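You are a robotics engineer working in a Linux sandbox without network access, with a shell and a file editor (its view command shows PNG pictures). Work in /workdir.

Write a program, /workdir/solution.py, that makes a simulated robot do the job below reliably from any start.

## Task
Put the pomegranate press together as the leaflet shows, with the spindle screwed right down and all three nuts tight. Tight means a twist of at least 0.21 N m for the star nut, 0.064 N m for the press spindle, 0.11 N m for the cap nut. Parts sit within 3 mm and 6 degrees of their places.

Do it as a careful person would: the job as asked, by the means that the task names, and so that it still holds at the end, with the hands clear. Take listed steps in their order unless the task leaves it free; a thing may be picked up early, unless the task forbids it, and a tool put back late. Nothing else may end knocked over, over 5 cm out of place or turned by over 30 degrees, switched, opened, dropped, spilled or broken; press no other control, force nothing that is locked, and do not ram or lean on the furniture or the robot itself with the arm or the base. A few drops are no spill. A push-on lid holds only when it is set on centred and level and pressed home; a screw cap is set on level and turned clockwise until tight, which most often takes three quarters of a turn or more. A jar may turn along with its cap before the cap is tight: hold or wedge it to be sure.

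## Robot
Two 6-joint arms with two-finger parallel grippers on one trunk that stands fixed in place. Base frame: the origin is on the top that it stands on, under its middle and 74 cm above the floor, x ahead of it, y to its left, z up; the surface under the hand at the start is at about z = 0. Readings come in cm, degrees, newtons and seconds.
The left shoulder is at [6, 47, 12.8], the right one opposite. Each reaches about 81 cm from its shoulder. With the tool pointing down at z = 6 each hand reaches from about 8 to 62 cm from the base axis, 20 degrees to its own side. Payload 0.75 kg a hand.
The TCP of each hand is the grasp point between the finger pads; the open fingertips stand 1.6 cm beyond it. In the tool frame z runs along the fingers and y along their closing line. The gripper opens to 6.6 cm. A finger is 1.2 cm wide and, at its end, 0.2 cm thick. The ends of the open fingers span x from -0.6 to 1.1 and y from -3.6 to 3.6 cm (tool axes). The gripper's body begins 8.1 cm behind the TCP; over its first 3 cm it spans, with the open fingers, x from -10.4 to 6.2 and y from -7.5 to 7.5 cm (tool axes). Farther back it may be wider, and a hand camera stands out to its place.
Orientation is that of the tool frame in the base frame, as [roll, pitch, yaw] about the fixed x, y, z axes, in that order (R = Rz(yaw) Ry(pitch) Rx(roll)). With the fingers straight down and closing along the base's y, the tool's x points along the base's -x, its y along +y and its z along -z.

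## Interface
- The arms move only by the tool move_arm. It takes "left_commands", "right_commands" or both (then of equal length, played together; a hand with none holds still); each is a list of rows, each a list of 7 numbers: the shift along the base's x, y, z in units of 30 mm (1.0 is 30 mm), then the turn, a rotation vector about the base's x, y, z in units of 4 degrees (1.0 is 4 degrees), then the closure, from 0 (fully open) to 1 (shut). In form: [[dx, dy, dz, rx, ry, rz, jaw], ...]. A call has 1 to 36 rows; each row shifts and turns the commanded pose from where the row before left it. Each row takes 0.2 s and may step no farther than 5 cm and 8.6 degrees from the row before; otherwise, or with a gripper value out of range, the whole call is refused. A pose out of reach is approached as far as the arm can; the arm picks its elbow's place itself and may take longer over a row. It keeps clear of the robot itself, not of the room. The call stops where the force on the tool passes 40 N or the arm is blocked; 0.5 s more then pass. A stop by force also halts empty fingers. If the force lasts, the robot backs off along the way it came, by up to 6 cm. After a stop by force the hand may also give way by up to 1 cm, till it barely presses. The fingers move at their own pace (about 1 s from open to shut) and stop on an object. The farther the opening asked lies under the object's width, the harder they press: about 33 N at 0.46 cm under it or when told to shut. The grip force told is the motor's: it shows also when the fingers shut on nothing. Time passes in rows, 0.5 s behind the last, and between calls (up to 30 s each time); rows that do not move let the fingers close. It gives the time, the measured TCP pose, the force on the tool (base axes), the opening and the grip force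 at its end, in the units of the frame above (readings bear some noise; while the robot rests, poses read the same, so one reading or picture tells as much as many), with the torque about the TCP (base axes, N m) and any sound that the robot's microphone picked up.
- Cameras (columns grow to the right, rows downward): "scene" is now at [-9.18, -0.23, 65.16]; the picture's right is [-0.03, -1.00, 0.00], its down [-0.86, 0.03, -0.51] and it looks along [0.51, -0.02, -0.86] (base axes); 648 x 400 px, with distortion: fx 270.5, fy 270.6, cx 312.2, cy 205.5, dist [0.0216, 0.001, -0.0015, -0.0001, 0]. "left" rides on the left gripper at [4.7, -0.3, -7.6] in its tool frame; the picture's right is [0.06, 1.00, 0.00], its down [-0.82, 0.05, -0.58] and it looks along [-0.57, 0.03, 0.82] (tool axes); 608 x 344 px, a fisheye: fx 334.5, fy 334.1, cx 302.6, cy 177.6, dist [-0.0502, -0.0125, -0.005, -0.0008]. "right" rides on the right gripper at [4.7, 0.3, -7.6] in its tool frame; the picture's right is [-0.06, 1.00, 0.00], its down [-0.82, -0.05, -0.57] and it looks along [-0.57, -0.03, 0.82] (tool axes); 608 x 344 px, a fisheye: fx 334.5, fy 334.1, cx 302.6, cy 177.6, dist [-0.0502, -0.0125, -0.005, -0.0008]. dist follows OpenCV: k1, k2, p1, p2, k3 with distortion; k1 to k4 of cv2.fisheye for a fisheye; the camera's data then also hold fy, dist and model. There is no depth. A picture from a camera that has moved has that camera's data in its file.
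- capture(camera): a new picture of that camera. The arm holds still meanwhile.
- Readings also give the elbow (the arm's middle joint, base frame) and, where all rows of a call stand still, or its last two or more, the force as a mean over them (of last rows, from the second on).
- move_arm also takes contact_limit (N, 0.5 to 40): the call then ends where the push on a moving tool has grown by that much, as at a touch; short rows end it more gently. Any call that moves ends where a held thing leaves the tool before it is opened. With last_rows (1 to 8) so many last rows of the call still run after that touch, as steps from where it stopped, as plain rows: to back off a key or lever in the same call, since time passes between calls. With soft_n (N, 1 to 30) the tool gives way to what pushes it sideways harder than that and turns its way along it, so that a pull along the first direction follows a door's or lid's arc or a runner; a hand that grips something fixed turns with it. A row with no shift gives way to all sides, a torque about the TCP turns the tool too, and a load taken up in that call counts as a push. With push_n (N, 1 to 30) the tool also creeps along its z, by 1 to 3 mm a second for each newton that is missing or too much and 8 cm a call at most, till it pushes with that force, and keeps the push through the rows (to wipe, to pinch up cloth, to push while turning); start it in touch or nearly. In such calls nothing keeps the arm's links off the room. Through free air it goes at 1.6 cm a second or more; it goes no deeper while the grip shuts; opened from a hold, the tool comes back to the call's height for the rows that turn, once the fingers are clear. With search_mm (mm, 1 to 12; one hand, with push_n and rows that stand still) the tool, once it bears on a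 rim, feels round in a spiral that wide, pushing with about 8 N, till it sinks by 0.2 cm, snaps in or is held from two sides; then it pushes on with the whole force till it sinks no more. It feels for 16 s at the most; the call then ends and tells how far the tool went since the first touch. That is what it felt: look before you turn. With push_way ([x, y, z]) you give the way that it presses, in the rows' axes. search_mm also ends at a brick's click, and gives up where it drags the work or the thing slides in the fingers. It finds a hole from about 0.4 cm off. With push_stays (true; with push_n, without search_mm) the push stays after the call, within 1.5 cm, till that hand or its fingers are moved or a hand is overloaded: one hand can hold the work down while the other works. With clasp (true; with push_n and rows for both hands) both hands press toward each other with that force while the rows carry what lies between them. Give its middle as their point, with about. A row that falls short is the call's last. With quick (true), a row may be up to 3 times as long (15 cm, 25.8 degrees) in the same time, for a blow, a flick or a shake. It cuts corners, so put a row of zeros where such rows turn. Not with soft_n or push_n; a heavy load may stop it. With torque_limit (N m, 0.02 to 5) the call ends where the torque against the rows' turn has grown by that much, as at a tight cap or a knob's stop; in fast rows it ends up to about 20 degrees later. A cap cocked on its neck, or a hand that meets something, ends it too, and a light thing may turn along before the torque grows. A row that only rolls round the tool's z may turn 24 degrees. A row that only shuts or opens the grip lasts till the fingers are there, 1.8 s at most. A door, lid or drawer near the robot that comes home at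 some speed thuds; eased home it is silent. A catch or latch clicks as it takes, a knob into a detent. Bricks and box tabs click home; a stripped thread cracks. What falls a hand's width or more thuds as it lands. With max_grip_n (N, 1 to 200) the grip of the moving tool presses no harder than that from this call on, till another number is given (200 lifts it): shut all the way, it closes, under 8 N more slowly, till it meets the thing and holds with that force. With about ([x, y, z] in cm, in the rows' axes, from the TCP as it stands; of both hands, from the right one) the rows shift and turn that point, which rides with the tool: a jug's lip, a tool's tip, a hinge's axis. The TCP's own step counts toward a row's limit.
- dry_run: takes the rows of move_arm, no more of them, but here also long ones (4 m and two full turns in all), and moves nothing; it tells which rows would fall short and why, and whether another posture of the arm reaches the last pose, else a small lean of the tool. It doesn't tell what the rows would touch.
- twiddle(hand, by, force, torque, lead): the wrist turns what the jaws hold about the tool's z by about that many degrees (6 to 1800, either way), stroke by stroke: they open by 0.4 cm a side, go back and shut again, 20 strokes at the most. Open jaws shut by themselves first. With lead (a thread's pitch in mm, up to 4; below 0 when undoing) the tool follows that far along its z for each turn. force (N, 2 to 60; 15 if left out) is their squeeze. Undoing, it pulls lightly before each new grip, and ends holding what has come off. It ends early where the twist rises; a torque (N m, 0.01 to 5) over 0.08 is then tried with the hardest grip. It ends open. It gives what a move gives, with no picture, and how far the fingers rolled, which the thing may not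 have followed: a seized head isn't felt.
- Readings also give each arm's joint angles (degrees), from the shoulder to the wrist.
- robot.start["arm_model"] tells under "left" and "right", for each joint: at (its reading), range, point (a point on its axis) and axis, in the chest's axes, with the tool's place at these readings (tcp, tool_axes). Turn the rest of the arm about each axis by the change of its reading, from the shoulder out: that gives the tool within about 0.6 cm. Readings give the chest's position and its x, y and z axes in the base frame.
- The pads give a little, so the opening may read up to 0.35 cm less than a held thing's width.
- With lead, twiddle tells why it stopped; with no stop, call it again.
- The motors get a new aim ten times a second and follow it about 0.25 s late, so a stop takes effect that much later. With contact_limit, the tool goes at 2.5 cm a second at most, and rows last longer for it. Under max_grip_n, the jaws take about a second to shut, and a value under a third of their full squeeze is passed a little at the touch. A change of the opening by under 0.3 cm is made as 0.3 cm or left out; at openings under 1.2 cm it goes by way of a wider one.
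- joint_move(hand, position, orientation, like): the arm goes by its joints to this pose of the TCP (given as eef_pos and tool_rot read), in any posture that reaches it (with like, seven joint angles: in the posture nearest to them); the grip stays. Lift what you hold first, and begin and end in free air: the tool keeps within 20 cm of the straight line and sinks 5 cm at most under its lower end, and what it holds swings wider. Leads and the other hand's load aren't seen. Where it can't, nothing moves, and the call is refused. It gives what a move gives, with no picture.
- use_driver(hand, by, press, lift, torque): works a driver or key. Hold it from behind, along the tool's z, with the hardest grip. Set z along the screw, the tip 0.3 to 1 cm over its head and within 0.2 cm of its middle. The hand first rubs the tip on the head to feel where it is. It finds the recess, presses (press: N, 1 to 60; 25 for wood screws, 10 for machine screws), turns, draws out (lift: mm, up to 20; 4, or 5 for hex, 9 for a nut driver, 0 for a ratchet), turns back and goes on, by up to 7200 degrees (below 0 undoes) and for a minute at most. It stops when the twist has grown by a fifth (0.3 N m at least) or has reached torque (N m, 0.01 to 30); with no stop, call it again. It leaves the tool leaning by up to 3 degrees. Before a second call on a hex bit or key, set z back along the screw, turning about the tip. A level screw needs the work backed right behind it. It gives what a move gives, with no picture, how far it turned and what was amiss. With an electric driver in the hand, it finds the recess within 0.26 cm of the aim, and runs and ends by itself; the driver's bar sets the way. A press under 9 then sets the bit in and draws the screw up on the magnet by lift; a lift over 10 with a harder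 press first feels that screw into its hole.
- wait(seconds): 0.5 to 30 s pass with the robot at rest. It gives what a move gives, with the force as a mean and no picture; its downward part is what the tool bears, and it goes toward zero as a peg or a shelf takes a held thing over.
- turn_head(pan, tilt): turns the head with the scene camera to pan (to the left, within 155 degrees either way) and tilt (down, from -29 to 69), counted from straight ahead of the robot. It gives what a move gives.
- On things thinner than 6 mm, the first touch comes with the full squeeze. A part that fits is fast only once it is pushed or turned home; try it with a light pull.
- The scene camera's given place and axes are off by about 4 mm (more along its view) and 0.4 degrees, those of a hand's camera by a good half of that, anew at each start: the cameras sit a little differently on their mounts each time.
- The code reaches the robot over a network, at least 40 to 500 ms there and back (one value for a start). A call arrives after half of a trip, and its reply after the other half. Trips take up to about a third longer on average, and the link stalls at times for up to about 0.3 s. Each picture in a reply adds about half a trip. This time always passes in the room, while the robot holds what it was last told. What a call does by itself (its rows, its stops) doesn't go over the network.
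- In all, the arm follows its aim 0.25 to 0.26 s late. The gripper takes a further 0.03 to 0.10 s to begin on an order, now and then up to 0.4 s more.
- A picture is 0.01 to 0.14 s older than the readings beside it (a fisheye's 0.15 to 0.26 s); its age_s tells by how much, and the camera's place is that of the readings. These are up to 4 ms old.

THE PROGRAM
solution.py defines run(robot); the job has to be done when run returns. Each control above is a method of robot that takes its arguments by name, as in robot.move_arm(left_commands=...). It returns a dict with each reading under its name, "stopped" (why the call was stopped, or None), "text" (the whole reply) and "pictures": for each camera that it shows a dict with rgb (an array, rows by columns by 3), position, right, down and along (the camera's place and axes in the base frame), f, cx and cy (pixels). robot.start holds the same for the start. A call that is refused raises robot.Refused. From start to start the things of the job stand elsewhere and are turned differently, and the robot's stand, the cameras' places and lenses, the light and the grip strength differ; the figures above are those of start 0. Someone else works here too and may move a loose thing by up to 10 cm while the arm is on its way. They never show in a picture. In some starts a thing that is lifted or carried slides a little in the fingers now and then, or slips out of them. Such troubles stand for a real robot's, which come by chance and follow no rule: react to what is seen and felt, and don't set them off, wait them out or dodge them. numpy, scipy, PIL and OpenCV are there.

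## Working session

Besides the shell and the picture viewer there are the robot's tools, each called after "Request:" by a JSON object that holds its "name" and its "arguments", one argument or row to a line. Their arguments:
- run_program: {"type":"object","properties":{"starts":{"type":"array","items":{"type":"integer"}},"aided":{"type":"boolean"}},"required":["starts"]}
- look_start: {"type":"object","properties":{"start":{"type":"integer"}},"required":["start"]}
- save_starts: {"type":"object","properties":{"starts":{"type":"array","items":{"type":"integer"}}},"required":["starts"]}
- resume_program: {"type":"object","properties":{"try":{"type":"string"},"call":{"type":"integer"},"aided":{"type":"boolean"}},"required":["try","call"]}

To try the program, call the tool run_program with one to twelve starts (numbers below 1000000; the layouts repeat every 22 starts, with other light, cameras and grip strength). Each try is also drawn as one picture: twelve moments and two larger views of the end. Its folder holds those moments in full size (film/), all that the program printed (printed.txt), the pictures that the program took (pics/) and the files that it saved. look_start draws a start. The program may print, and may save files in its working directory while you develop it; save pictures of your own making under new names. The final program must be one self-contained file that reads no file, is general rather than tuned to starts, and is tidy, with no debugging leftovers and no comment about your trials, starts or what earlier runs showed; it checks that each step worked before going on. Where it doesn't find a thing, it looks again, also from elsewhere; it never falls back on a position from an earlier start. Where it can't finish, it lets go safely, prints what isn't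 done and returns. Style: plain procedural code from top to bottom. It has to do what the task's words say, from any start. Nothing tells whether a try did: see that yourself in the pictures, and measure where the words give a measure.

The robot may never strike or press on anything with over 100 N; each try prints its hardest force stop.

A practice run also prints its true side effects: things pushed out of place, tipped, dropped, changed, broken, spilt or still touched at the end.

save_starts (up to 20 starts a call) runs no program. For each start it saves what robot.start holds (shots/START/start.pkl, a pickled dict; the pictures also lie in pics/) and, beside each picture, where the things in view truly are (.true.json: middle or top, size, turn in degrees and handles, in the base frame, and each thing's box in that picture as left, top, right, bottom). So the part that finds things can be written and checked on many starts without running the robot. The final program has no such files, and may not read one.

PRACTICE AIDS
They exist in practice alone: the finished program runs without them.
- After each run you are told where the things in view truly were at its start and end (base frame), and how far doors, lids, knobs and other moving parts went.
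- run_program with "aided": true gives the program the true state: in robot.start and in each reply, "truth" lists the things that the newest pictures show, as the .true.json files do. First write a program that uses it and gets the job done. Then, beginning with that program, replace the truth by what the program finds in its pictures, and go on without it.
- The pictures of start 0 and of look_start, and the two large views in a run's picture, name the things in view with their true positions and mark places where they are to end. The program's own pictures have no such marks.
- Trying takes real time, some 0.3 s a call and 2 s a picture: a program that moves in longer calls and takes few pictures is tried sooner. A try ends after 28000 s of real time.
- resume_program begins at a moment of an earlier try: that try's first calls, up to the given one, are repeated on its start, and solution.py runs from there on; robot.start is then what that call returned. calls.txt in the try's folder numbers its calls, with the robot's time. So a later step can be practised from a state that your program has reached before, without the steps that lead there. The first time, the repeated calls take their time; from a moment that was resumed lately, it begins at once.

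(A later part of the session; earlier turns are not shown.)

```bash
cd /workdir && cat src/a_geo.py src/b_solid.py src/c_arm.py src/d_fit.py
```

```text
from types import SimpleNamespace as Record

import cv2
import numpy as np
from scipy.optimize import least_squares
from scipy.spatial import ConvexHull
from scipy.spatial.transform import Rotation

# ---------------------------------------------------------------- poses (cm, degrees, 4 x 4 matrices)

UP = np.array([0.0, 0.0, 1.0])


def norm(v):
    return np.linalg.norm(v, axis=-1)


def unit(v):
    v = np.asarray(v, float)
    return v / np.maximum(norm(v), 1e-9)[..., None]


def rot(vector):
    return Rotation.from_rotvec(vector, degrees=True).as_matrix()


def rotvec(R):
    return Rotation.from_matrix(R[:3, :3]).as_rotvec(degrees=True)


def pose(p=(0, 0, 0), R=None):
    T = np.eye(4)
    T[:3, 3] = p
    if R is not None:
        T[:3, :3] = R
    return T


def spin(degrees):
    c, s = np.cos(np.radians(degrees)), np.sin(np.radians(degrees))
    return np.array([[c, -s, 0, 0], [s, c, 0, 0], [0, 0, 1, 0], [0, 0, 0, 1.0]])


def flat(x, y, z=0.0, yaw=0.0):
    return pose((x, y, z)) @ spin(yaw)


def inv(T):
    return pose(-T[:3, :3].T @ T[:3, 3], T[:3, :3].T)


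def apply(T, points):
    return np.asarray(points, float) @ T[:3, :3].T + T[:3, 3]


def shifted(T, by):
    return pose(T[:3, 3] + by, T[:3, :3])


def raised(T, height):
    return shifted(T, UP * height)


def as_six(T):
    return np.r_[T[:3, 3], rotvec(T)]


def from_six(six):
    return pose(six[:3], rot(six[3:]))


def bearing(v):
    return float(np.degrees(np.arctan2(v[1], v[0])))


def yaw_of(T):
    return bearing(T[:3, 0])


def tilt_of(T):
    return float(np.degrees(np.arccos(np.clip(T[2, 2], -1, 1))))


def wrap(degrees, period=360.0):
    return (degrees + period / 2) % period - period / 2


def circle(radius, count, at=(0, 0)):
    a = np.arange(count) * 2 * np.pi / count
    return np.c_[np.cos(a), np.sin(a)] * np.reshape(radius, (-1, 1)) + at


# ---------------------------------------------------------------- cameras


def lens_of(picture):
    return Record(f=np.array([picture["f"], picture.get("fy", picture["f"])]),
                  c=np.array([picture["cx"], picture["cy"]]), dist=np.asarray(picture["dist"], float),
                  fisheye=picture["model"] == "fisheye", size=np.array(picture["rgb"].shape[1::-1]))


def camera_pose(picture):
    axes = np.array([picture["right"], picture["down"], picture["along"]], float).T
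    return pose(picture["position"], Rotation.from_matrix(axes).as_matrix())


def project(lens, points):
    """Pixels of points given in the camera's own axes."""
    x, y, z = points[..., 0], points[..., 1], points[..., 2]
    k = lens.dist
    if lens.fisheye:
        r = np.maximum(np.hypot(x, y), 1e-9)
        a = np.minimum(np.arctan2(r, z), 1.35)
        a2 = a * a
        s = a * (1 + a2 * (k[0] + a2 * (k[1] + a2 * (k[2] + a2 * k[3])))) / r
        return np.stack([x * s, y * s], -1) * lens.f + lens.c
    z = np.maximum(z, 1e-3)
    x, y = np.clip(x / z, -3, 3), np.clip(y / z, -3, 3)
    r2 = x * x + y * y
    s = 1 + r2 * (k[0] + r2 * (k[1] + r2 * k[4]))
    return np.stack([x * s + 2 * k[2] * x * y + k[3] * (r2 + 2 * x * x),
                     y * s + k[2] * (r2 + 2 * y * y) + 2 * k[3] * x * y], -1) * lens.f + lens.c


def pixel_rays(lens, pixels):
    """Unit rays through pixels, in the camera's own axes."""
    K = np.array([[lens.f[0], 0, lens.c[0]], [0, lens.f[1], lens.c[1]], [0, 0, 1]])
    pixels = np.asarray(pixels, float).reshape(-1, 1, 2)
    undistort = cv2.fisheye.undistortPoints if lens.fisheye else cv2.undistortPoints
    xy = undistort(pixels, K, lens.dist).reshape(-1, 2)
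    return unit(np.c_[xy, np.ones(len(xy))])


def in_picture(lens, pixels, margin=3):
    inside = np.all((pixels > margin) & (pixels < lens.size - 1 - margin), axis=-1)
    if lens.fisheye:
        inside &= norm(pixels - lens.c) < 0.94 * lens.f[0]
    return inside


def sample(image, pixels):
    flat_pixels = pixels.reshape(-1, 2).astype(np.float32)
    count = len(flat_pixels)
    grid = np.resize(flat_pixels, (count // 1024 + 1, 1024, 2))
    values = cv2.remap(image, grid, None, cv2.INTER_LINEAR, borderMode=cv2.BORDER_REPLICATE)
    return values.reshape((-1,) + image.shape[2:])[:count].reshape(pixels.shape[:-1] + image.shape[2:])
from a_geo import *
# ---------------------------------------------------------------- shapes: edges to look for and solids that hide them


def new_shape():
    return Record(points=np.zeros((0, 3)), tangents=np.zeros((0, 3)), curves=np.zeros(0, int),
                  sides=[], skins=np.zeros((0, 6)), hulls=[], corners=np.zeros((0, 3)))


def add_curve(shape, points, tangents):
    shape.curves = np.r_[shape.curves, np.full(len(points), shape.curves.max(initial=-1) + 1)]
    shape.points = np.r_[shape.points, points]
    shape.tangents = np.r_[shape.tangents, unit(tangents)]


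def add_ring(shape, radius, z, at=(0, 0), count=48):
    xy = circle(1.0, count)
    add_curve(shape, np.c_[xy * radius + at, np.full(count, z)], np.c_[-xy[:, 1], xy[:, 0], np.zeros(count)])


def add_line(shape, a, b, count=8):
    a, b = np.asarray(a, float), np.asarray(b, float)
    t = (np.arange(count)[:, None] + 1) / (count + 1)
    add_curve(shape, a + (b - a) * t, np.tile(b - a, (count, 1)))


def add_loop(shape, outline, z):
    along = np.roll(outline, -1, 0) - np.roll(outline, 1, 0)
    add_curve(shape, np.c_[outline, np.full(len(outline), z)], np.c_[along, np.zeros(len(outline))])


def add_side(shape, r0, z0, r1, z1, at=(0, 0), count=8):
    """A round wall, which shows as two outlines that depend on where it is seen from."""
    shape.sides.append((at[0], at[1], r0, z0, r1, z1, count))


def add_lathe(shape, profile, at=(0, 0)):
    skins = [(at[0], at[1], *a, *b) for a, b in zip(profile, profile[1:])]
    shape.skins = np.r_[shape.skins, skins]
    shape.corners = np.vstack([shape.corners] + [np.c_[circle(r, 12, at), np.full(12, z)] for r, z in profile])


def add_hull(shape, corners):
    corners = np.asarray(corners, float)
    shape.hulls.append(np.unique(ConvexHull(corners).equations.round(5), axis=0))
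    shape.corners = np.r_[shape.corners, corners]


def box(x, y, z):
    return np.array([(a, b, c) for a in x for b in y for c in z], float)


def add_block(shape, x, y, z, counts=(8, 8), foot=False):
    """A box with the edges of its top, and of its foot if asked."""
    add_hull(shape, box(x, y, z))
    for height in z[::-1] if foot else z[1:]:
        for k in (0, 1):
            if counts[0]:
                add_line(shape, (x[0], y[k], height), (x[1], y[k], height), counts[0])
            if counts[1]:
                add_line(shape, (x[k], y[0], height), (x[k], y[1], height), counts[1])


def edges_seen_from(shape, eye):
    """Points, tangents and curve numbers of the shape's edges and outlines, in its own axes."""
    points, tangents, curves = [shape.points], [shape.tangents], [shape.curves]
    for k, (cx, cy, r0, z0, r1, z1, count) in enumerate(shape.sides):
        away = eye[:2] - (cx, cy)
        reach = r0 + (r1 - r0) * (eye[2] - z0) / (z1 - z0)
        ratio = reach / max(norm(away), 1e-6)
        half = np.arccos(np.clip(ratio, -1, 1))
        t = (np.arange(count)[:, None] + 0.5) / count
        for sign in (-1, 1):
            a = np.arctan2(away[1], away[0]) + sign * half
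            low = np.array([cx + r0 * np.cos(a), cy + r0 * np.sin(a), z0])
            high = np.array([cx + r1 * np.cos(a), cy + r1 * np.sin(a), z1])
            points.append(low + (high - low) * t)
            tangents.append(np.tile(unit(high - low) * (abs(ratio) < 0.9), (count, 1)))
            curves.append(np.full(count, 100 + 2 * k + (sign > 0)))
    return np.vstack(points), np.vstack(tangents), np.concatenate(curves)


def first_hit(shape, eye, rays):
    """How far along each ray (in lengths of that ray) the shape is first met; inf where it is missed."""
    hit = np.full(len(rays), np.inf)
    if not len(shape.corners):
        return hit
    middle = (shape.corners.max(0) + shape.corners.min(0)) / 2
    near = norm(np.cross(unit(rays), middle - eye)) < norm(shape.corners - middle).max() + 0.1
    d = rays[near]
    if not len(d):
        return hit
    best = np.full(len(d), np.inf)
    with np.errstate(divide="ignore", invalid="ignore"):
        if len(shape.skins):
            cx, cy, r0, z0, r1, z1 = shape.skins.T
            level = np.abs(z1 - z0) < 1e-4
            ox, oy, dx, dy, dz = eye[0] - cx, eye[1] - cy, d[:, :1], d[:, 1:2], d[:, 2:]
            t = (z0 - eye[2]) / dz
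            r = np.hypot(ox + t * dx, oy + t * dy)
            met = level & (t > 0) & ((r - r0) * (r - r1) <= 0)
            best = np.where(met, t, np.inf).min(1)
            slope = np.where(level, 0, (r1 - r0) / (z1 - z0))
            re = r0 + slope * (eye[2] - z0)
            a = dx * dx + dy * dy - (slope * dz) ** 2
            b = ox * dx + oy * dy - re * slope * dz
            root = np.sqrt(b * b - a * (ox * ox + oy * oy - re * re))
            for t in ((-b - root) / a, (-b + root) / a):
                z = eye[2] + t * dz
                met = ~level & (t > 0) & ((z - z0) * (z - z1) <= 0)
                best = np.minimum(best, np.where(met, t, np.inf).min(1))
        for planes in shape.hulls:
            rate = d @ planes[:, :3].T
            t = -(planes[:, :3] @ eye + planes[:, 3]) / rate
            enter = np.where(rate < 0, t, -np.inf).max(1)
            leave = np.where(rate >= 0, t, np.inf).min(1)
            best = np.minimum(best, np.where((enter < leave) & (enter > 0), enter, np.inf))
    hit[near] = best
    return hit
from a_geo import *
# ---------------------------------------------------------------- arm geometry

UPPER_ARM, FOREARM, WRIST_TO_TCP, CRANK = 30.594, 30.0, 19.97, 11.25
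SHOULDER = {"left": np.array([6.0, 47.0, 12.8]), "right": np.array([6.0, -47.0, 12.8])}
JOINT_LOW = np.array([-165.0, -98, 5, -120, 6, -170])
JOINT_HIGH = np.array([165.0, 66, 172, 120, 123.5, 170])
JOINT_MIDDLE = np.array([0.0, 0, 90, 0, 85, 0])


def nod(degrees):
    c, s = np.cos(np.radians(degrees)), np.sin(np.radians(degrees))
    return np.array([[c, 0, s, 0], [0, 1, 0, 0], [-s, 0, c, 0], [0, 0, 0, 1.0]])


def arm_links(side, q):
    """Frames of the upper arm, the forearm and the tool."""
    upper = pose(SHOULDER[side]) @ spin(q[0]) @ nod(q[1] + CRANK)
    fore = upper @ pose(UP * UPPER_ARM) @ nod(q[2] - CRANK)
    return upper, fore, fore @ pose(UP * FOREARM) @ spin(q[3]) @ nod(q[4]) @ spin(q[5]) @ pose(UP * WRIST_TO_TCP)


def forward(side, q):
    return arm_links(side, q)[2]


def inverse(side, T):
    """Joint angles with the elbow up, or None where the wrist does not reach."""
    wrist = T[:3, 3] - T[:3, 2] * WRIST_TO_TCP - SHOULDER[side]
    cosine = (wrist @ wrist - UPPER_ARM ** 2 - FOREARM ** 2) / (2 * UPPER_ARM * FOREARM)
    if abs(cosine) > 1:
        return None
    bend = np.arccos(cosine)
    rise = np.arctan2(norm(wrist[:2]), wrist[2]) - np.arctan2(FOREARM * np.sin(bend), UPPER_ARM + FOREARM * cosine)
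    waist, rise, bend = bearing(wrist), np.degrees(rise), np.degrees(bend)
    M = (spin(waist) @ nod(rise + bend)).T @ T
    return np.array([waist, rise - CRANK, bend + CRANK, bearing(M[:2, 2]), tilt_of(M), bearing((-M[2, 0], M[2, 1]))])


def within_limits(q, margin=0.0):
    return q is not None and bool(np.all(q > JOINT_LOW + margin) and np.all(q < JOINT_HIGH - margin))


def true_pose(arm, q):
    """Where the tool really is at these motor angles."""
    return forward(arm.side, q + arm.errors[:6] + arm.errors[6:] * (q - JOINT_MIDDLE) / 100)


def hand_pose(arm):
    return true_pose(arm, arm.q)


def motor_angles(arm, T):
    q = inverse(arm.side, T)
    if q is None:
        return None
    return JOINT_MIDDLE + (q - arm.errors[:6] - JOINT_MIDDLE) / (1 + arm.errors[6:] / 100)


def tool_pose(point, azimuth, lean=0.0):
    """Fingers down, camera facing the azimuth; a lean swings the fingertips that way."""
    return flat(*point, azimuth) @ nod(180 - lean)


def read_pose(reply, side):
    return pose(reply[side + "_eef_pos"], Rotation.from_euler("xyz", reply[side + "_tool_rot"], degrees=True).as_matrix())
from b_solid import *
# ---------------------------------------------------------------- fitting shapes to pictures


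def frame(T, sigma=(0, 0, 0, 0, 0, 0), parent=None, shape=None):
    """A rigid frame on its parent. A fit may move it by about sigma (cm and degrees, in its own axes)."""
    return Record(T=T.copy(), prior=T.copy(), sigma=np.array(sigma, float), parent=parent, shape=shape,
                  spread=np.zeros(6))


def world(f):
    return f.T if f.parent is None else world(f.parent) @ f.T


def chain(f):
    return [] if f is None else [f] + chain(f.parent)


def make_view(picture, camera):
    """A picture prepared for edge search, taken from the frame camera."""
    rgb = picture["rgb"].astype(np.float32)
    soft = np.sqrt(cv2.GaussianBlur(rgb, (0, 0), 0.7) + 6.0) * 10
    return Record(lens=lens_of(picture), rgb=rgb, soft=soft, camera=camera, blockers=[], mask=None)


def pixels_of(view, points):
    return project(view.lens, apply(inv(world(view.camera)), points))


def unhidden(view, points, solids, slack=0.07):
    eye = world(view.camera)[:3, 3]
    rays = points - eye
    free = np.ones(len(points), bool)
    limit = 1 - slack / norm(rays)
    for solid in solids:
        back = inv(world(solid))
        free &= first_hit(solid.shape, apply(back, eye), rays @ back[:3, :3].T) > limit
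    return free


def visible_edges(view, body, solids):
    """The edges of a body that this view shows: own points, pixels and normals in the picture."""
    T = world(body)
    points, tangents, curves = edges_seen_from(body.shape, apply(inv(T), world(view.camera)[:3, 3]))
    placed = apply(T, points)
    pixels = pixels_of(view, placed)
    along = pixels_of(view, placed + 0.01 * tangents @ T[:3, :3].T) - pixels
    scale = view.lens.f[0] / norm(placed - world(view.camera)[:3, 3])
    keep = in_picture(view.lens, pixels) & (norm(along) > 0.0015 * scale)
    if view.mask is not None:
        keep &= sample(view.mask, pixels) < 0.05
    index = np.flatnonzero(keep)
    index = index[unhidden(view, placed[index], solids + view.blockers)]
    return Record(view=view, body=body, index=index, points=points[index], pixels=pixels[index],
                  normals=unit(along[index])[:, ::-1] * (1, -1), curves=curves[index], total=len(points))


def edge_profiles(edges, reach):
    """Strength of the change in colour across each edge, at half-pixel steps along its normal."""
    steps = np.arange(-reach - 1, reach + 1.01, 0.5)
    n = edges.normals[:, None, None]
    grid = (edges.pixels[:, None, None] + n * steps[:, None, None]
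            + n[..., ::-1] * (1, -1) * np.array([-1.2, 0, 1.2])[:, None])
    colour = sample(edges.view.soft, grid).mean(2)
    strength = norm(colour[:, 3:] - colour[:, :-3]) / 1.5
    if edges.view.mask is not None:
        strength *= sample(edges.view.mask, grid[:, 1:-2, 1]) < 0.3
    return steps[:-3] + 0.75, strength


def find_edges(edges, reach):
    """Keeps the three best places along each normal where the picture has an edge."""
    steps, s = edge_profiles(edges, reach)
    left, mid, right = s[:, :-2], s[:, 1:-1], s[:, 2:]
    peaks = np.where((mid > left) & (mid >= right), mid, 0)
    order = np.argsort(-peaks * np.exp(-0.5 * (steps[1:-1] / reach) ** 2), axis=1)[:, :3]
    offset = steps[1:-1] + 0.25 * (right - left) / np.maximum(2 * mid - left - right, 1e-3)
    edges.offsets = np.take_along_axis(offset, order, 1)
    strength = np.take_along_axis(peaks, order, 1)
    edges.trust = np.clip((strength - 1.5) / (strength + 7.0), 0, 1)


def edge_errors(edges, tolerance):
    """Distance of each model edge from the picture's edges (pixels), its weight and its gradient."""
    placed = apply(world(edges.body), edges.points)
    probes = pixels_of(edges.view, placed + 0.01 * np.r_[np.zeros((1, 3)), np.eye(3)][:, None])
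    across = ((probes - edges.pixels) * edges.normals).sum(-1)
    errors = across[0][:, None] - edges.offsets
    weights = edges.trust / (1 + (errors / tolerance) ** 2) ** 2
    best = weights.argmax(1)[:, None]
    return (placed, np.take_along_axis(errors, best, 1)[:, 0], np.take_along_axis(weights, best, 1)[:, 0],
            (across[1:] - across[0]).T / 0.01)


def edge_jacobian(edges, placed, gradient, free):
    J = np.zeros((len(placed), 6 * len(free)))
    for k, f in enumerate(free):
        sign = any(f is g for g in chain(edges.body)) - any(f is g for g in chain(edges.view.camera))
        if sign:
            T = world(f)
            J[:, 6 * k:6 * k + 3] = sign * gradient @ T[:3, :3]
            J[:, 6 * k + 3:6 * k + 6] = sign * np.radians(np.cross(placed - T[:3, 3], gradient) @ T[:3, :3])
    return J


def fit(sights, reaches=(8, 4, 2.5, 2)):
    """Moves the free frames until the bodies' edges lie on the pictures' edges.

    sights is a list of (view, bodies to match, other solids that may hide them).
    """
    free = []
    for view, bodies, _ in sights:
        for f in chain(view.camera) + [g for body in bodies for g in chain(body)]:
            if f.sigma.any() and not any(f is g for g in free):
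                free.append(f)
    sigma = np.maximum(np.concatenate([f.sigma for f in free]), 1e-5)
    for reach in reaches:
        found = [visible_edges(view, body, bodies + others) for view, bodies, others in sights for body in bodies]
        found = [edges for edges in found if len(edges.index)]
        for edges in found:
            find_edges(edges, reach)
        for tolerance in reach * np.array([0.7, 0.5, 0.4]):
            H = np.diag(sigma ** -2.0)
            pull = H @ np.concatenate([as_six(inv(f.prior) @ f.T) for f in free])
            for edges in found:
                placed, errors, weights, gradient = edge_errors(edges, tolerance)
                J = edge_jacobian(edges, placed, gradient, free)
                weighted = J.T * weights / tolerance ** 2
                H += weighted @ J
                pull += weighted @ errors
            for f, step in zip(free, np.linalg.solve(H, -pull).reshape(-1, 6)):
                f.T = f.T @ from_six(step)
    for f, spread in zip(free, np.sqrt(np.diag(np.linalg.inv(H))).reshape(-1, 6)):
        f.spread = spread
    return found


def agreement(view, bodies, solids):
    """How well the bodies' visible edges lie on edges of the picture, from 0 to 1."""
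    weights = [np.zeros(3)]
    for body in bodies:
        edges = visible_edges(view, body, bodies + solids)
        if len(edges.index):
            find_edges(edges, 2)
            weights.append(edge_errors(edges, 1.5)[2])
    return float(np.concatenate(weights).mean())
```

```bash
cd /workdir && cat src/e_parts.py src/f_room.py src/g_move.py
```

```text
from b_solid import *
# ---------------------------------------------------------------- the parts of the press (cm, each standing on z = 0)

RODS, ROD_TOP = (-6.8, 6.8), 19.0
CUP_RING = (0.0, -8.45)
PEGS, RIDGES = (-10.5, -5.5), (5.3, 9.9)


def rounded(corners, radius, bend=4, between=10):
    corners = np.array(corners, float)
    arcs = []
    for before, corner, after in zip(np.roll(corners, 1, 0), corners, np.roll(corners, -1, 0)):
        u, v = unit(before - corner), unit(after - corner)
        half = np.arccos(u @ v) / 2
        centre = corner + unit(u + v) * radius / np.sin(half)
        ends = corner + np.array([u, v]) * radius / np.tan(half) - centre
        arcs.append(centre + unit(np.linspace(*ends, bend)) * radius)
    return np.vstack([np.r_[a, np.linspace(a[-1], b[0], between + 2)[1:-1]] for a, b in zip(arcs, arcs[1:] + arcs[:1])])


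def lobed(inner, outer, lobes, count):
    wave = (1 - np.cos(lobes * np.arange(count) * 2 * np.pi / count)) / 2
    return circle(inner + (outer - inner) * wave, count)


def turned(profile, rings, sides=()):
    """A round part from its profile, its sharp rims (radius, z, points) and its walls (r0, z0, r1, z1, points)."""
    shape = new_shape()
    add_lathe(shape, profile)
    for radius, z, count in rings:
        add_ring(shape, radius, z, count=count)
    for *wall, count in sides:
        add_side(shape, *wall, count=count)
    shape.posts = [(0, 0, max(r for r, _ in profile), max(z for _, z in profile))]
    return shape


def base_shape():
    shape = turned([(3.4, 1.2), (2.5, 2), (2.5, 5), (3.2, 5.9), (3.2, 6), (0, 6)], [(3.2, 6, 48)])
    outline = rounded([(8.94, 5.08), (-8.94, 5.08), (-8.94, -3.98), (-3.54, -12), (3.54, -12), (8.94, -3.98)], 2.0)
    add_hull(shape, [(*xy, z) for xy in outline * 0.985 for z in (0, 1.07)])
    add_loop(shape, outline, 1.1)
    add_ring(shape, 2.61, 1.44, CUP_RING)
    shape.posts += [(0, -7.5, 5, 1.5)] + [(x, y, 5, 1.2) for x in (-4.6, 4.6) for y in (-3, 1.2)]
    for x in RODS:
        add_lathe(shape, [(1.3, 1.2), (0.95, 2.2), (0.95, 6), (0.39, 6), (0.39, 18.8), (0.3, ROD_TOP), (0, ROD_TOP)], (x, 0))
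        add_ring(shape, 0.95, 6, (x, 0), 20)
        add_ring(shape, 0.3, ROD_TOP, (x, 0), 10)
        add_side(shape, 0.95, 2.5, 0.95, 5.8, (x, 0), 6)
        add_side(shape, 0.39, 6.3, 0.39, 17.2, (x, 0), 24)
        add_side(shape, 0.39, 17.5, 0.39, 18.7, (x, 0), 6)
        shape.posts += [(x, 0, 1, 6), (x, 0, 0.4, ROD_TOP)]
    return shape


def pan_shape():
    shape = turned([(0, 0), (4.68, 0), (4.68, 1.6), (4.44, 1.6), (4.42, 0.42), (0.28, 0.42), (0.28, 1.25), (0, 1.25)],
                   [(4.68, 1.6, 64), (4.44, 1.6, 64), (4.32, 0.42, 48), (4.68, 0, 48), (0.18, 1.28, 8)],
                   [(4.68, 0, 4.68, 1.6, 4), (0.28, 0.42, 0.28, 1.1, 3)])
    for x in RODS:
        side = np.sign(x)
        add_block(shape, (4.55 * side, 8.2 * side), (-1.28, 1.28), (0, 0.42), (10, 8))
        add_ring(shape, 0.47, 0.42, (x, 0), 20)
        add_block(shape, (0.53 * side, 0.74 * side), (-4.7, -7.75), (0, 1.16), (0, 10))
        shape.posts.append((x, 0, 1.7, 0.45))
    shape.posts += [(0, -5.5, 1, 1.2), (0, -7, 1, 1.2)]
    return shape


def bar_shape():
    shape = new_shape()
    add_block(shape, (-8.2, 8.2), (-1.59, 1.59), (0, 1.77), (30, 6), foot=True)
    for x, radius in ((RODS[0], 0.43), (0, 0.62), (RODS[1], 0.43)):
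        add_ring(shape, radius, 1.77, (x, 0), 20)
    shape.posts = [(x, 0, 1.8, 1.8) for x in np.linspace(-6.8, 6.8, 9)]
    return shape


def rack_shape():
    shape = turned([(1.29, 0.8), (1.29, 3), (0.62, 3), (0.62, 0.8)], [(1.29, 3, 32), (0.62, 3, 20), (1.29, 0.8, 24)],
                   [(1.29, 0.8, 1.29, 3, 5)])
    add_block(shape, (-12.48, 11.48), (-2.99, 2.99), (0, 0.78), (36, 10), foot=True)
    for x in RIDGES:
        add_block(shape, (x - 0.36, x + 0.36), (-2.48, 2.48), (0.78, 1.57), (2, 10))
        shape.posts += [(x, y, 0.4, 1.6) for y in np.linspace(-2.2, 2.2, 7)]
    shape.posts += [(x, y, 1.6, 0.8) for x in np.linspace(-11, 10, 12) for y in (-1.5, 1.5)]
    return shape


def star_shape():
    shape = turned([(0.89, 0), (0.89, 0.6), (1.26, 0.6), (1.26, 1.46), (1.1, 1.75), (0, 1.8)], [(0.89, 0, 20)])
    for z in (0.6, 1.46):
        add_loop(shape, lobed(1.29, 1.58, 6, 48), z)
    for angle in (30, 90, 150):
        add_hull(shape, apply(spin(angle), box((-1.5, 1.5), (-0.2, 0.2), (0.6, 1.44))))
    shape.posts = [(0, 0, 1.6, 1.8)]
    return shape


def square_edges(shape, half, z, count):
    corners = [(half, half, z), (-half, half, z), (-half, -half, z), (half, -half, z)]
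    for a, b in zip(corners, corners[1:] + corners[:1]):
        add_line(shape, a, b, count)


def grip_shape():
    shape = turned([(2.52, 0), (2.52, 1.2), (0, 1.2)], [])
    for z in (0, 1.2):
        add_loop(shape, lobed(2.68, 2.53, 12, 96), z)
    square_edges(shape, 0.4, 1.2, 5)
    shape.posts = [(0, 0, 2.8, 1.2)]
    return shape


def spindle_shape():
    shape = turned([(0, 0), (0.33, 0), (0.56, 0.7), (0.56, 3.8), (1.3, 3.8), (1.3, 5.8), (0.26, 5.8), (0.26, 8.1), (0, 8.2)],
                   [(0.33, 0, 10), (1.3, 3.8, 32), (1.3, 5.8, 32)],
                   [(0.33, 0, 0.52, 0.7, 3), (0.56, 0.8, 0.56, 3.8, 10), (1.3, 3.8, 1.3, 5.8, 8), (0.26, 7, 0.26, 8, 4)])
    add_hull(shape, box((-0.37, 0.37), (-0.37, 0.37), (5.8, 7)))
    square_edges(shape, 0.37, 7, 3)
    for x, y, _ in box((-0.37, 0.37), (-0.37, 0.37), (0,)):
        add_line(shape, (x, y, 5.8), (x, y, 7), 5)
    shape.posts = [(0, 0, 1.3, 5.8), (0, 0, 0.5, 8.2)]
    return shape


SHAPES = {
    "base": base_shape(),
    "rack": rack_shape(),
    "cup": turned([(0, 0), (2.36, 0), (2.36, 4), (2.1, 4), (2.05, 0.38), (0, 0.38)],
                  [(2.36, 4, 48), (2.1, 4, 48), (2.36, 0.05, 48), (2.0, 0.38, 32)], [(2.36, 0.3, 2.36, 3.7, 8)]),
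    "catcher": turned([(0, 0), (1.7, 0), (1.9, 1.8), (2.71, 1.8), (2.71, 2), (1.82, 2), (1.52, 0.28), (0, 0.28)],
                      [(2.71, 2, 48), (1.82, 2, 48), (1.52, 0.28, 32)]),
    "pan": pan_shape(),
    "disc": turned([(0, 0), (2.72, 0), (2.72, 1.0), (2.6, 1.2), (0, 1.2)], [(2.72, 1.1, 64), (0.31, 1.2, 20), (2.7, 0, 32)]),
    "basket": turned([(3.07, 0), (3.07, 5.5), (2.84, 5.5), (2.84, 0)],
                     [(3.07, 5.5, 64), (2.84, 5.5, 64), (3.07, 0, 48), (2.84, 0, 48)], [(3.07, 0.3, 3.07, 5.2, 12)]),
    "plunger": turned([(0, 0), (2.72, 0), (2.72, 0.45), (0.8, 0.45), (0.8, 5.8), (0, 5.8)],
                      [(2.72, 0, 48), (2.72, 0.45, 48), (0.8, 5.8, 24)], [(0.8, 0.45, 0.8, 5.8, 12)]),
    "tube": turned([(0.8, 0), (0.8, 9.1), (0.47, 9.1)], [(0.8, 9.1, 28), (0.47, 9.1, 18), (0.8, 0, 20)],
                   [(0.8, 0, 0.8, 9.1, 20)]),
    "bar": bar_shape(),
    "washer": turned([(0.41, 0), (0.8, 0), (0.8, 0.18), (0.41, 0.18)], [(0.8, 0.18, 28), (0.41, 0.18, 18), (0.8, 0, 28)]),
    "star": star_shape(),
    "spindle": spindle_shape(),
    "grip": grip_shape(),
    "cap": turned([(1.1, 0), (1.1, 1.16), (0.6, 1.62), (0, 1.8)], [(1.1, 0, 32), (1.1, 1.16, 32)], [(1.1, 0, 1.1, 1.16, 4)]),
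}
SHAPES["plunger"].posts = [(0, 0, 2.75, 0.5), (0, 0, 0.8, 5.8)]
from c_arm import *
from d_fit import *
from e_parts import *
# ---------------------------------------------------------------- keeping clear of things

ROBOT_POSTS = [(0, 0, 6.5, 4), (-2, 0, 5, 70), (6, 47, 10.5, 4), (6, -47, 10.5, 4), (6, 47, 8, 17), (6, -47, 8, 17),
               (-8, 47, 10, 8), (-8, -47, 10, 8)]
WALL = 74.0


def lattice(x, y, z, step):
    axes = [np.linspace(a, b, int(np.ceil(abs(b - a) / step)) + 1) for a, b in (x, y, z)]
    return np.stack(np.meshgrid(*axes), -1).reshape(-1, 3)


def balls(points, radius):
    return np.c_[points, np.full(len(points), radius)]


HAND_BODY = np.vstack([balls(lattice((-2, 2), (-6.5, 6.5), (-10.5, -9.1), 1.7), 1.1),
                       balls(lattice((-9, -3), (-1, 1), (-14, -10.9), 2.0), 1.5),
                       balls(lattice((3.6, 5.4), (-0.5, 0.5), (-9, -7.4), 1.0), 1.1),
                       balls(lattice((0, 0), (0, 0), (-21, -13), 2.7), 4.0)])
FINGER = balls(np.vstack([lattice((0.02 - 0.36 * back, 0.95 + 0.2 * back), (0.12, 0.12 + 0.43 * min(back, 7)),
                                  (1.55 - back, 1.55 - back), 0.5 + 0.15 * back)
                          for back in (0, 0.6, 1.3, 2.1, 3, 4, 5.2, 6.5, 8)]), 0.15)


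def hand_balls(gap):
    finger = FINGER + (0, gap / 2, 0, 0)
    return np.vstack([HAND_BODY, finger, finger * (1, -1, 1, 1)])


def link_balls(side, q):
    upper, fore, _ = arm_links(side, q)
    return balls(np.r_[apply(upper, np.outer([12, 18, 24, 30.6], UP)), apply(fore, np.outer([6, 12, 18, 24, 30], UP))], 3.6)


def posts_of(thing):
    """Upright cylinders (x, y, radius, top) that enclose the thing."""
    T = world(thing)
    if tilt_of(T) < 20:
        return [(*apply(T, (x, y, top))[:2], radius, T[2, 3] + top) for x, y, radius, top in thing.shape.posts]
    return [(x, y, 0.6, z + 0.1) for x, y, z in apply(T, thing.shape.corners)]


def in_hand(arm):
    return inv(arm.hand.T) @ world(arm.load)


def surroundings(job, arm, ignore=(), gap=None, load=True):
    """What the arm has to keep clear of, and the hand with whatever it carries."""
    carried = [other.load for other in job.arms.values()]
    posts = ROBOT_POSTS + [post for thing in job.things.values() if thing.seen
                           and not any(thing is other for other in [*ignore, *carried]) for post in posts_of(thing)]
    other = job.arms["left" if arm.side == "right" else "right"]
    hand = hand_balls(arm.gap if gap is None else gap)
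    if load and arm.load is not None:
        hand = np.r_[hand, balls(apply(in_hand(arm), arm.load.shape.corners), 0.1)]
    return Record(posts=np.array(posts + job.clutter), leaflet=job.leaflet, hand=hand, side=arm.side,
                  other=np.r_[link_balls(other.side, other.q), balls(apply(hand_pose(other), np.outer([-2, -9, -16], UP)), 8)])


def clearance(room, T, table=True):
    """The least distance between the arm, with its tool at T, and its surroundings."""
    q = inverse(room.side, T)
    if q is None:
        return -9.0
    moving = np.r_[np.c_[apply(T, room.hand[:, :3]), room.hand[:, 3]], link_balls(room.side, q)[4:]]
    (x, y, z), radius = moving[:, :3].T, moving[:, 3]
    posts = room.posts[room.posts[:, 3] > (z - radius).min() - 6]
    posts = posts[norm(posts[:, :2] - T[:2, 3]) - posts[:, 2] < norm(moving[:, :2] - T[:2, 3]).max() + 8]
    gaps = np.maximum(np.hypot(x[:, None] - posts[:, 0], y[:, None] - posts[:, 1]) - posts[:, 2], z[:, None] - posts[:, 3])
    foot, right, left = room.leaflet
    leaflet = np.max([0.58 * z - 0.81 * (x - foot), right - y, y - left, z - 27], axis=0)
    least = np.min([gaps.min(1, initial=10.0), leaflet, WALL - x, z if table else z + 9], axis=0) - radius
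    coarse = moving[radius > 1]
    arms = norm(coarse[:, None, :3] - room.other[:, :3]) - coarse[:, 3:] - room.other[:, 3]
    return float(min(least.min(), arms.min() - 2))


def joint_path(a, b):
    steps = max(np.abs(b - a) / (3, 3, 3, 6, 5, 6.5))
    return list(np.linspace(a, b, int(np.ceil(steps)) + 1)[1:])


def line_path(arm, start, goal, step=1.0):
    """Motor angles along a straight line of the tool, or None where the arm can't follow it."""
    turn = rotvec(goal @ inv(start))
    count = max(1, int(np.ceil(max(norm(goal[:3, 3] - start[:3, 3]) / step, norm(turn) / 4))))
    path = [motor_angles(arm, pose(start[:3, 3] + (goal - start)[:3, 3] * t, rot(turn * t) @ start[:3, :3]))
            for t in np.arange(1, count + 1) / count]
    if any(q is None for q in path) or not within_limits(path[-1]) or np.abs(np.diff(path, axis=0)).max(initial=0) > 40:
        return None
    return path


def is_free(arm, room, path, margin):
    order = sorted(range(len(path)), key=lambda k: k % 4)
    return all(clearance(room, true_pose(arm, path[k])) > margin for k in order)


def ways_out(arm, room, T, margin):
    """Short paths from T up into free air, each a list of motor angles that begins at T."""
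    first = motor_angles(arm, T)
    least = min(margin, clearance(room, T) - 0.15)
    inward = unit((SHOULDER[arm.side] - T[:3, 3]) * (1, 1, 0))
    ways = [[first]] if least == margin else []
    for direction in (UP, -T[:3, 2], unit(UP + 0.5 * inward), unit(UP + 1.5 * inward)):
        way = [first]
        for distance in np.arange(2, 27, 2):
            step = shifted(T, direction * distance)
            q = motor_angles(arm, step)
            room_left = clearance(room, step) if within_limits(q, -1.5) else -9
            if room_left < least:
                break
            way = way + [q]
            if room_left > margin and distance % 6 == 4:
                ways.append(way)
    return sorted(ways, key=len)


def plan(arm, room, goal, margin=1.8):
    """Motor angles that take the tool to the goal without touching anything, or None."""
    if not within_limits(motor_angles(arm, goal)):
        return None
    outs, ins = ways_out(arm, room, hand_pose(arm), margin), ways_out(arm, room, goal, margin)
    pairs = sorted(((a, b) for a in outs for b in ins), key=lambda pair: len(pair[0]) + len(pair[1]))
    for out, back in pairs[:30] + pairs[30::3]:
        middle = joint_path(out[-1], back[-1])
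        if is_free(arm, room, middle, margin):
            return out[1:] + middle + back[-2::-1]
    for out, back in pairs[::-7][:8]:
        for shoulder, elbow, pitch in ((-15, 85, 105), (-30, 90, 100), (0, 70, 90)):
            high = [np.array([q[0], shoulder, elbow, 0, pitch, q[5]]) for q in (out[-1], back[-1])]
            middle = joint_path(out[-1], high[0]) + joint_path(*high) + joint_path(high[1], back[-1])
            if is_free(arm, room, middle, margin):
                return out[1:] + middle + back[-2::-1]
    return None
from f_room import *
# ---------------------------------------------------------------- moving the arms

FULL_GAP = 6.6
JOINT_PLAY = np.array([0.1, 1.0, 0.4, 0.13, 0.18, 0.16])
BEARS_WEIGHT = np.array([0, 1, 1, 0, 0, 0])


class Trouble(Exception):
    """A step did not work; the job goes on by trying it afresh."""


def new_arm(start, side):
    T = read_pose(start, side)
    told = inv(T) @ camera_pose(start["pictures"][side])
    return Record(side=side, q=inverse(side, T), aim=T, aim_known=False, jaw=0.0, gap=start[side + "_finger_gap"],
                  errors=np.zeros(12), told_mount=told, mount=told, calibrated=False, sag=np.array([0, 0.8, 0.3, 0, 0, 0]),
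                  play=JOINT_PLAY.copy(), load=None, hand=frame(T))


def command(job, name, **arguments):
    """Calls the robot and takes over its readings."""
    try:
        job.reply = getattr(job.robot, name)(**arguments)
    except job.robot.Refused as refusal:
        raise Trouble(f"{name} was refused: {refusal}")
    for side, arm in job.arms.items():
        q = inverse(side, read_pose(job.reply, side))
        arm.q = arm.q if q is None else q
        arm.gap = job.reply[side + "_finger_gap"]
        arm.hand.T = hand_pose(arm)
    return job.reply


def lose_aim(arm):
    """The robot has chosen its commanded pose itself; it lies near the pose that was reached."""
    arm.aim, arm.aim_known = forward(arm.side, arm.q - arm.sag), False


def regain_aim(job, arm):
    """Gives the arm a known commanded pose again. Only in free air."""
    aim = forward(arm.side, np.clip(arm.q - arm.sag * BEARS_WEIGHT, JOINT_LOW, JOINT_HIGH))
    angles = Rotation.from_matrix(aim[:3, :3]).as_euler("xyz", degrees=True)
    try:
        command(job, "joint_move", hand=arm.side, position=aim[:3, 3].tolist(), orientation=angles.tolist(),
                like=job.reply[arm.side + "_joint angles"])
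    except Trouble:
        return
    arm.aim, arm.aim_known, arm.sag = aim, True, arm.sag * BEARS_WEIGHT


def send(job, arm, poses, **options):
    """Plays these commanded poses. False if the robot stopped or fell short."""
    rows = []
    for T in poses:
        shift, turn = (T - arm.aim)[:3, 3], rotvec(T @ inv(arm.aim))
        parts = int(max(norm(shift) / 4.8, norm(turn) / 8.3)) + 1
        rows += [[*map(float, np.r_[shift / 3, turn / 4] / parts), float(arm.jaw)]] * parts
        arm.aim = T
    for k in range(0, len(rows), 36):
        reply = command(job, "move_arm", **{arm.side + "_commands": rows[k:k + 36]}, **options)
        if reply["stopped"] or "short" in reply["text"]:
            lose_aim(arm)
            return False
    return True


def follow(job, arm, path, free=True, **options):
    """Drives through the motor angles, aiming beyond them by what each joint's friction holds back."""
    ways = np.clip(np.diff([arm.q] + path, axis=0) / 0.04, -1, 1)
    aims = [q - arm.sag + way * arm.play for q, way in zip([arm.q] + path, [ways[0], *ways])]
    aims += [aims[-1]] * 2 + [path[-1] - arm.sag] * free
    done = send(job, arm, [forward(arm.side, q) for q in aims], **options)
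    if done and free:
        surprise = (arm.q - path[-1]) * (np.abs(ways[-1]) == 1)
        arm.sag += surprise * np.maximum(0.6 * BEARS_WEIGHT, 0.1 if arm.aim_known else 0.5)
        arm.play = np.clip(arm.play - surprise * ways[-1] * (0.05 + 0.15 * BEARS_WEIGHT), 0.4 * JOINT_PLAY, 2.5 * JOINT_PLAY)
    return done


def relax(job, arm):
    """Aims at the middle of the joints' play, so that the arm neither presses nor creeps."""
    send(job, arm, [forward(arm.side, arm.q - arm.sag)])


def miss(arm, goal, point=(0, 0, 0), q=None):
    now = true_pose(arm, arm.q if q is None else q)
    return np.r_[apply(goal, point) - apply(now, point), rotvec(goal @ inv(now))]


def settle(job, arm, goal, point=(0, 0, 0), tolerance=0.05):
    """Brings a point of the tool to its place; the last small corrections are left to the wrist and shoulder."""
    fine, weights = [1, 3, 4, 5], np.array([1, 1, 0.3, 0.02, 0.02, 0.1])
    for _ in range(8):
        error = miss(arm, goal, point)
        if norm(error * weights) < tolerance:
            return True
        if norm(error[:2]) > 0.3 or abs(error[2]) > 0.6 or norm(error[3:5]) > 0.8:
            q = motor_angles(arm, goal)
        else:
            J = np.array([error - miss(arm, goal, point, arm.q + np.eye(6)[j] * 0.1) for j in fine]) / 0.1
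            step = np.linalg.lstsq(J.T * weights[:, None], error * weights, rcond=0.02)[0]
            q = arm.q.copy()
            q[fine] += np.clip(step, -1, 1) * (np.abs(step) > (0.1, 0.05, 0.05, 0.15))
        if q is None or not follow(job, arm, [q]):
            break
    return False


def slide(job, arm, goal, step=1.0, **options):
    """A straight move of the tool."""
    path = line_path(arm, hand_pose(arm), goal, step)
    if path is None:
        raise Trouble("a straight move is out of reach")
    return follow(job, arm, path, **options)


def travel(job, arm, goal, ignore=()):
    """A move through free air, round whatever is in the way."""
    for _ in range(3):
        room = surroundings(job, arm, ignore)
        drifted = not arm.aim_known or norm(arm.sag * (1 - BEARS_WEIGHT)) > 0.3
        if drifted and clearance(room, hand_pose(arm)) > 2.0:
            regain_aim(job, arm)
        margins = (1.8, 0.9) if arm.calibrated else (3.5, 2.5)
        path = plan(arm, room, goal, margins[0]) or plan(arm, room, goal, margins[1])
        if path is None:
            break
        if follow(job, arm, path):
            return
    raise Trouble("no free way to a pose")


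def set_gap(job, arm, gap, force=200):
    arm.jaw = float(np.clip(1 - gap / FULL_GAP, 0, 1))
    for _ in range(4):
        before = arm.gap
        send(job, arm, [arm.aim] * 2, max_grip_n=force)
        if abs(arm.gap - gap) < 0.12 or abs(arm.gap - before) < 0.03:
            break
```

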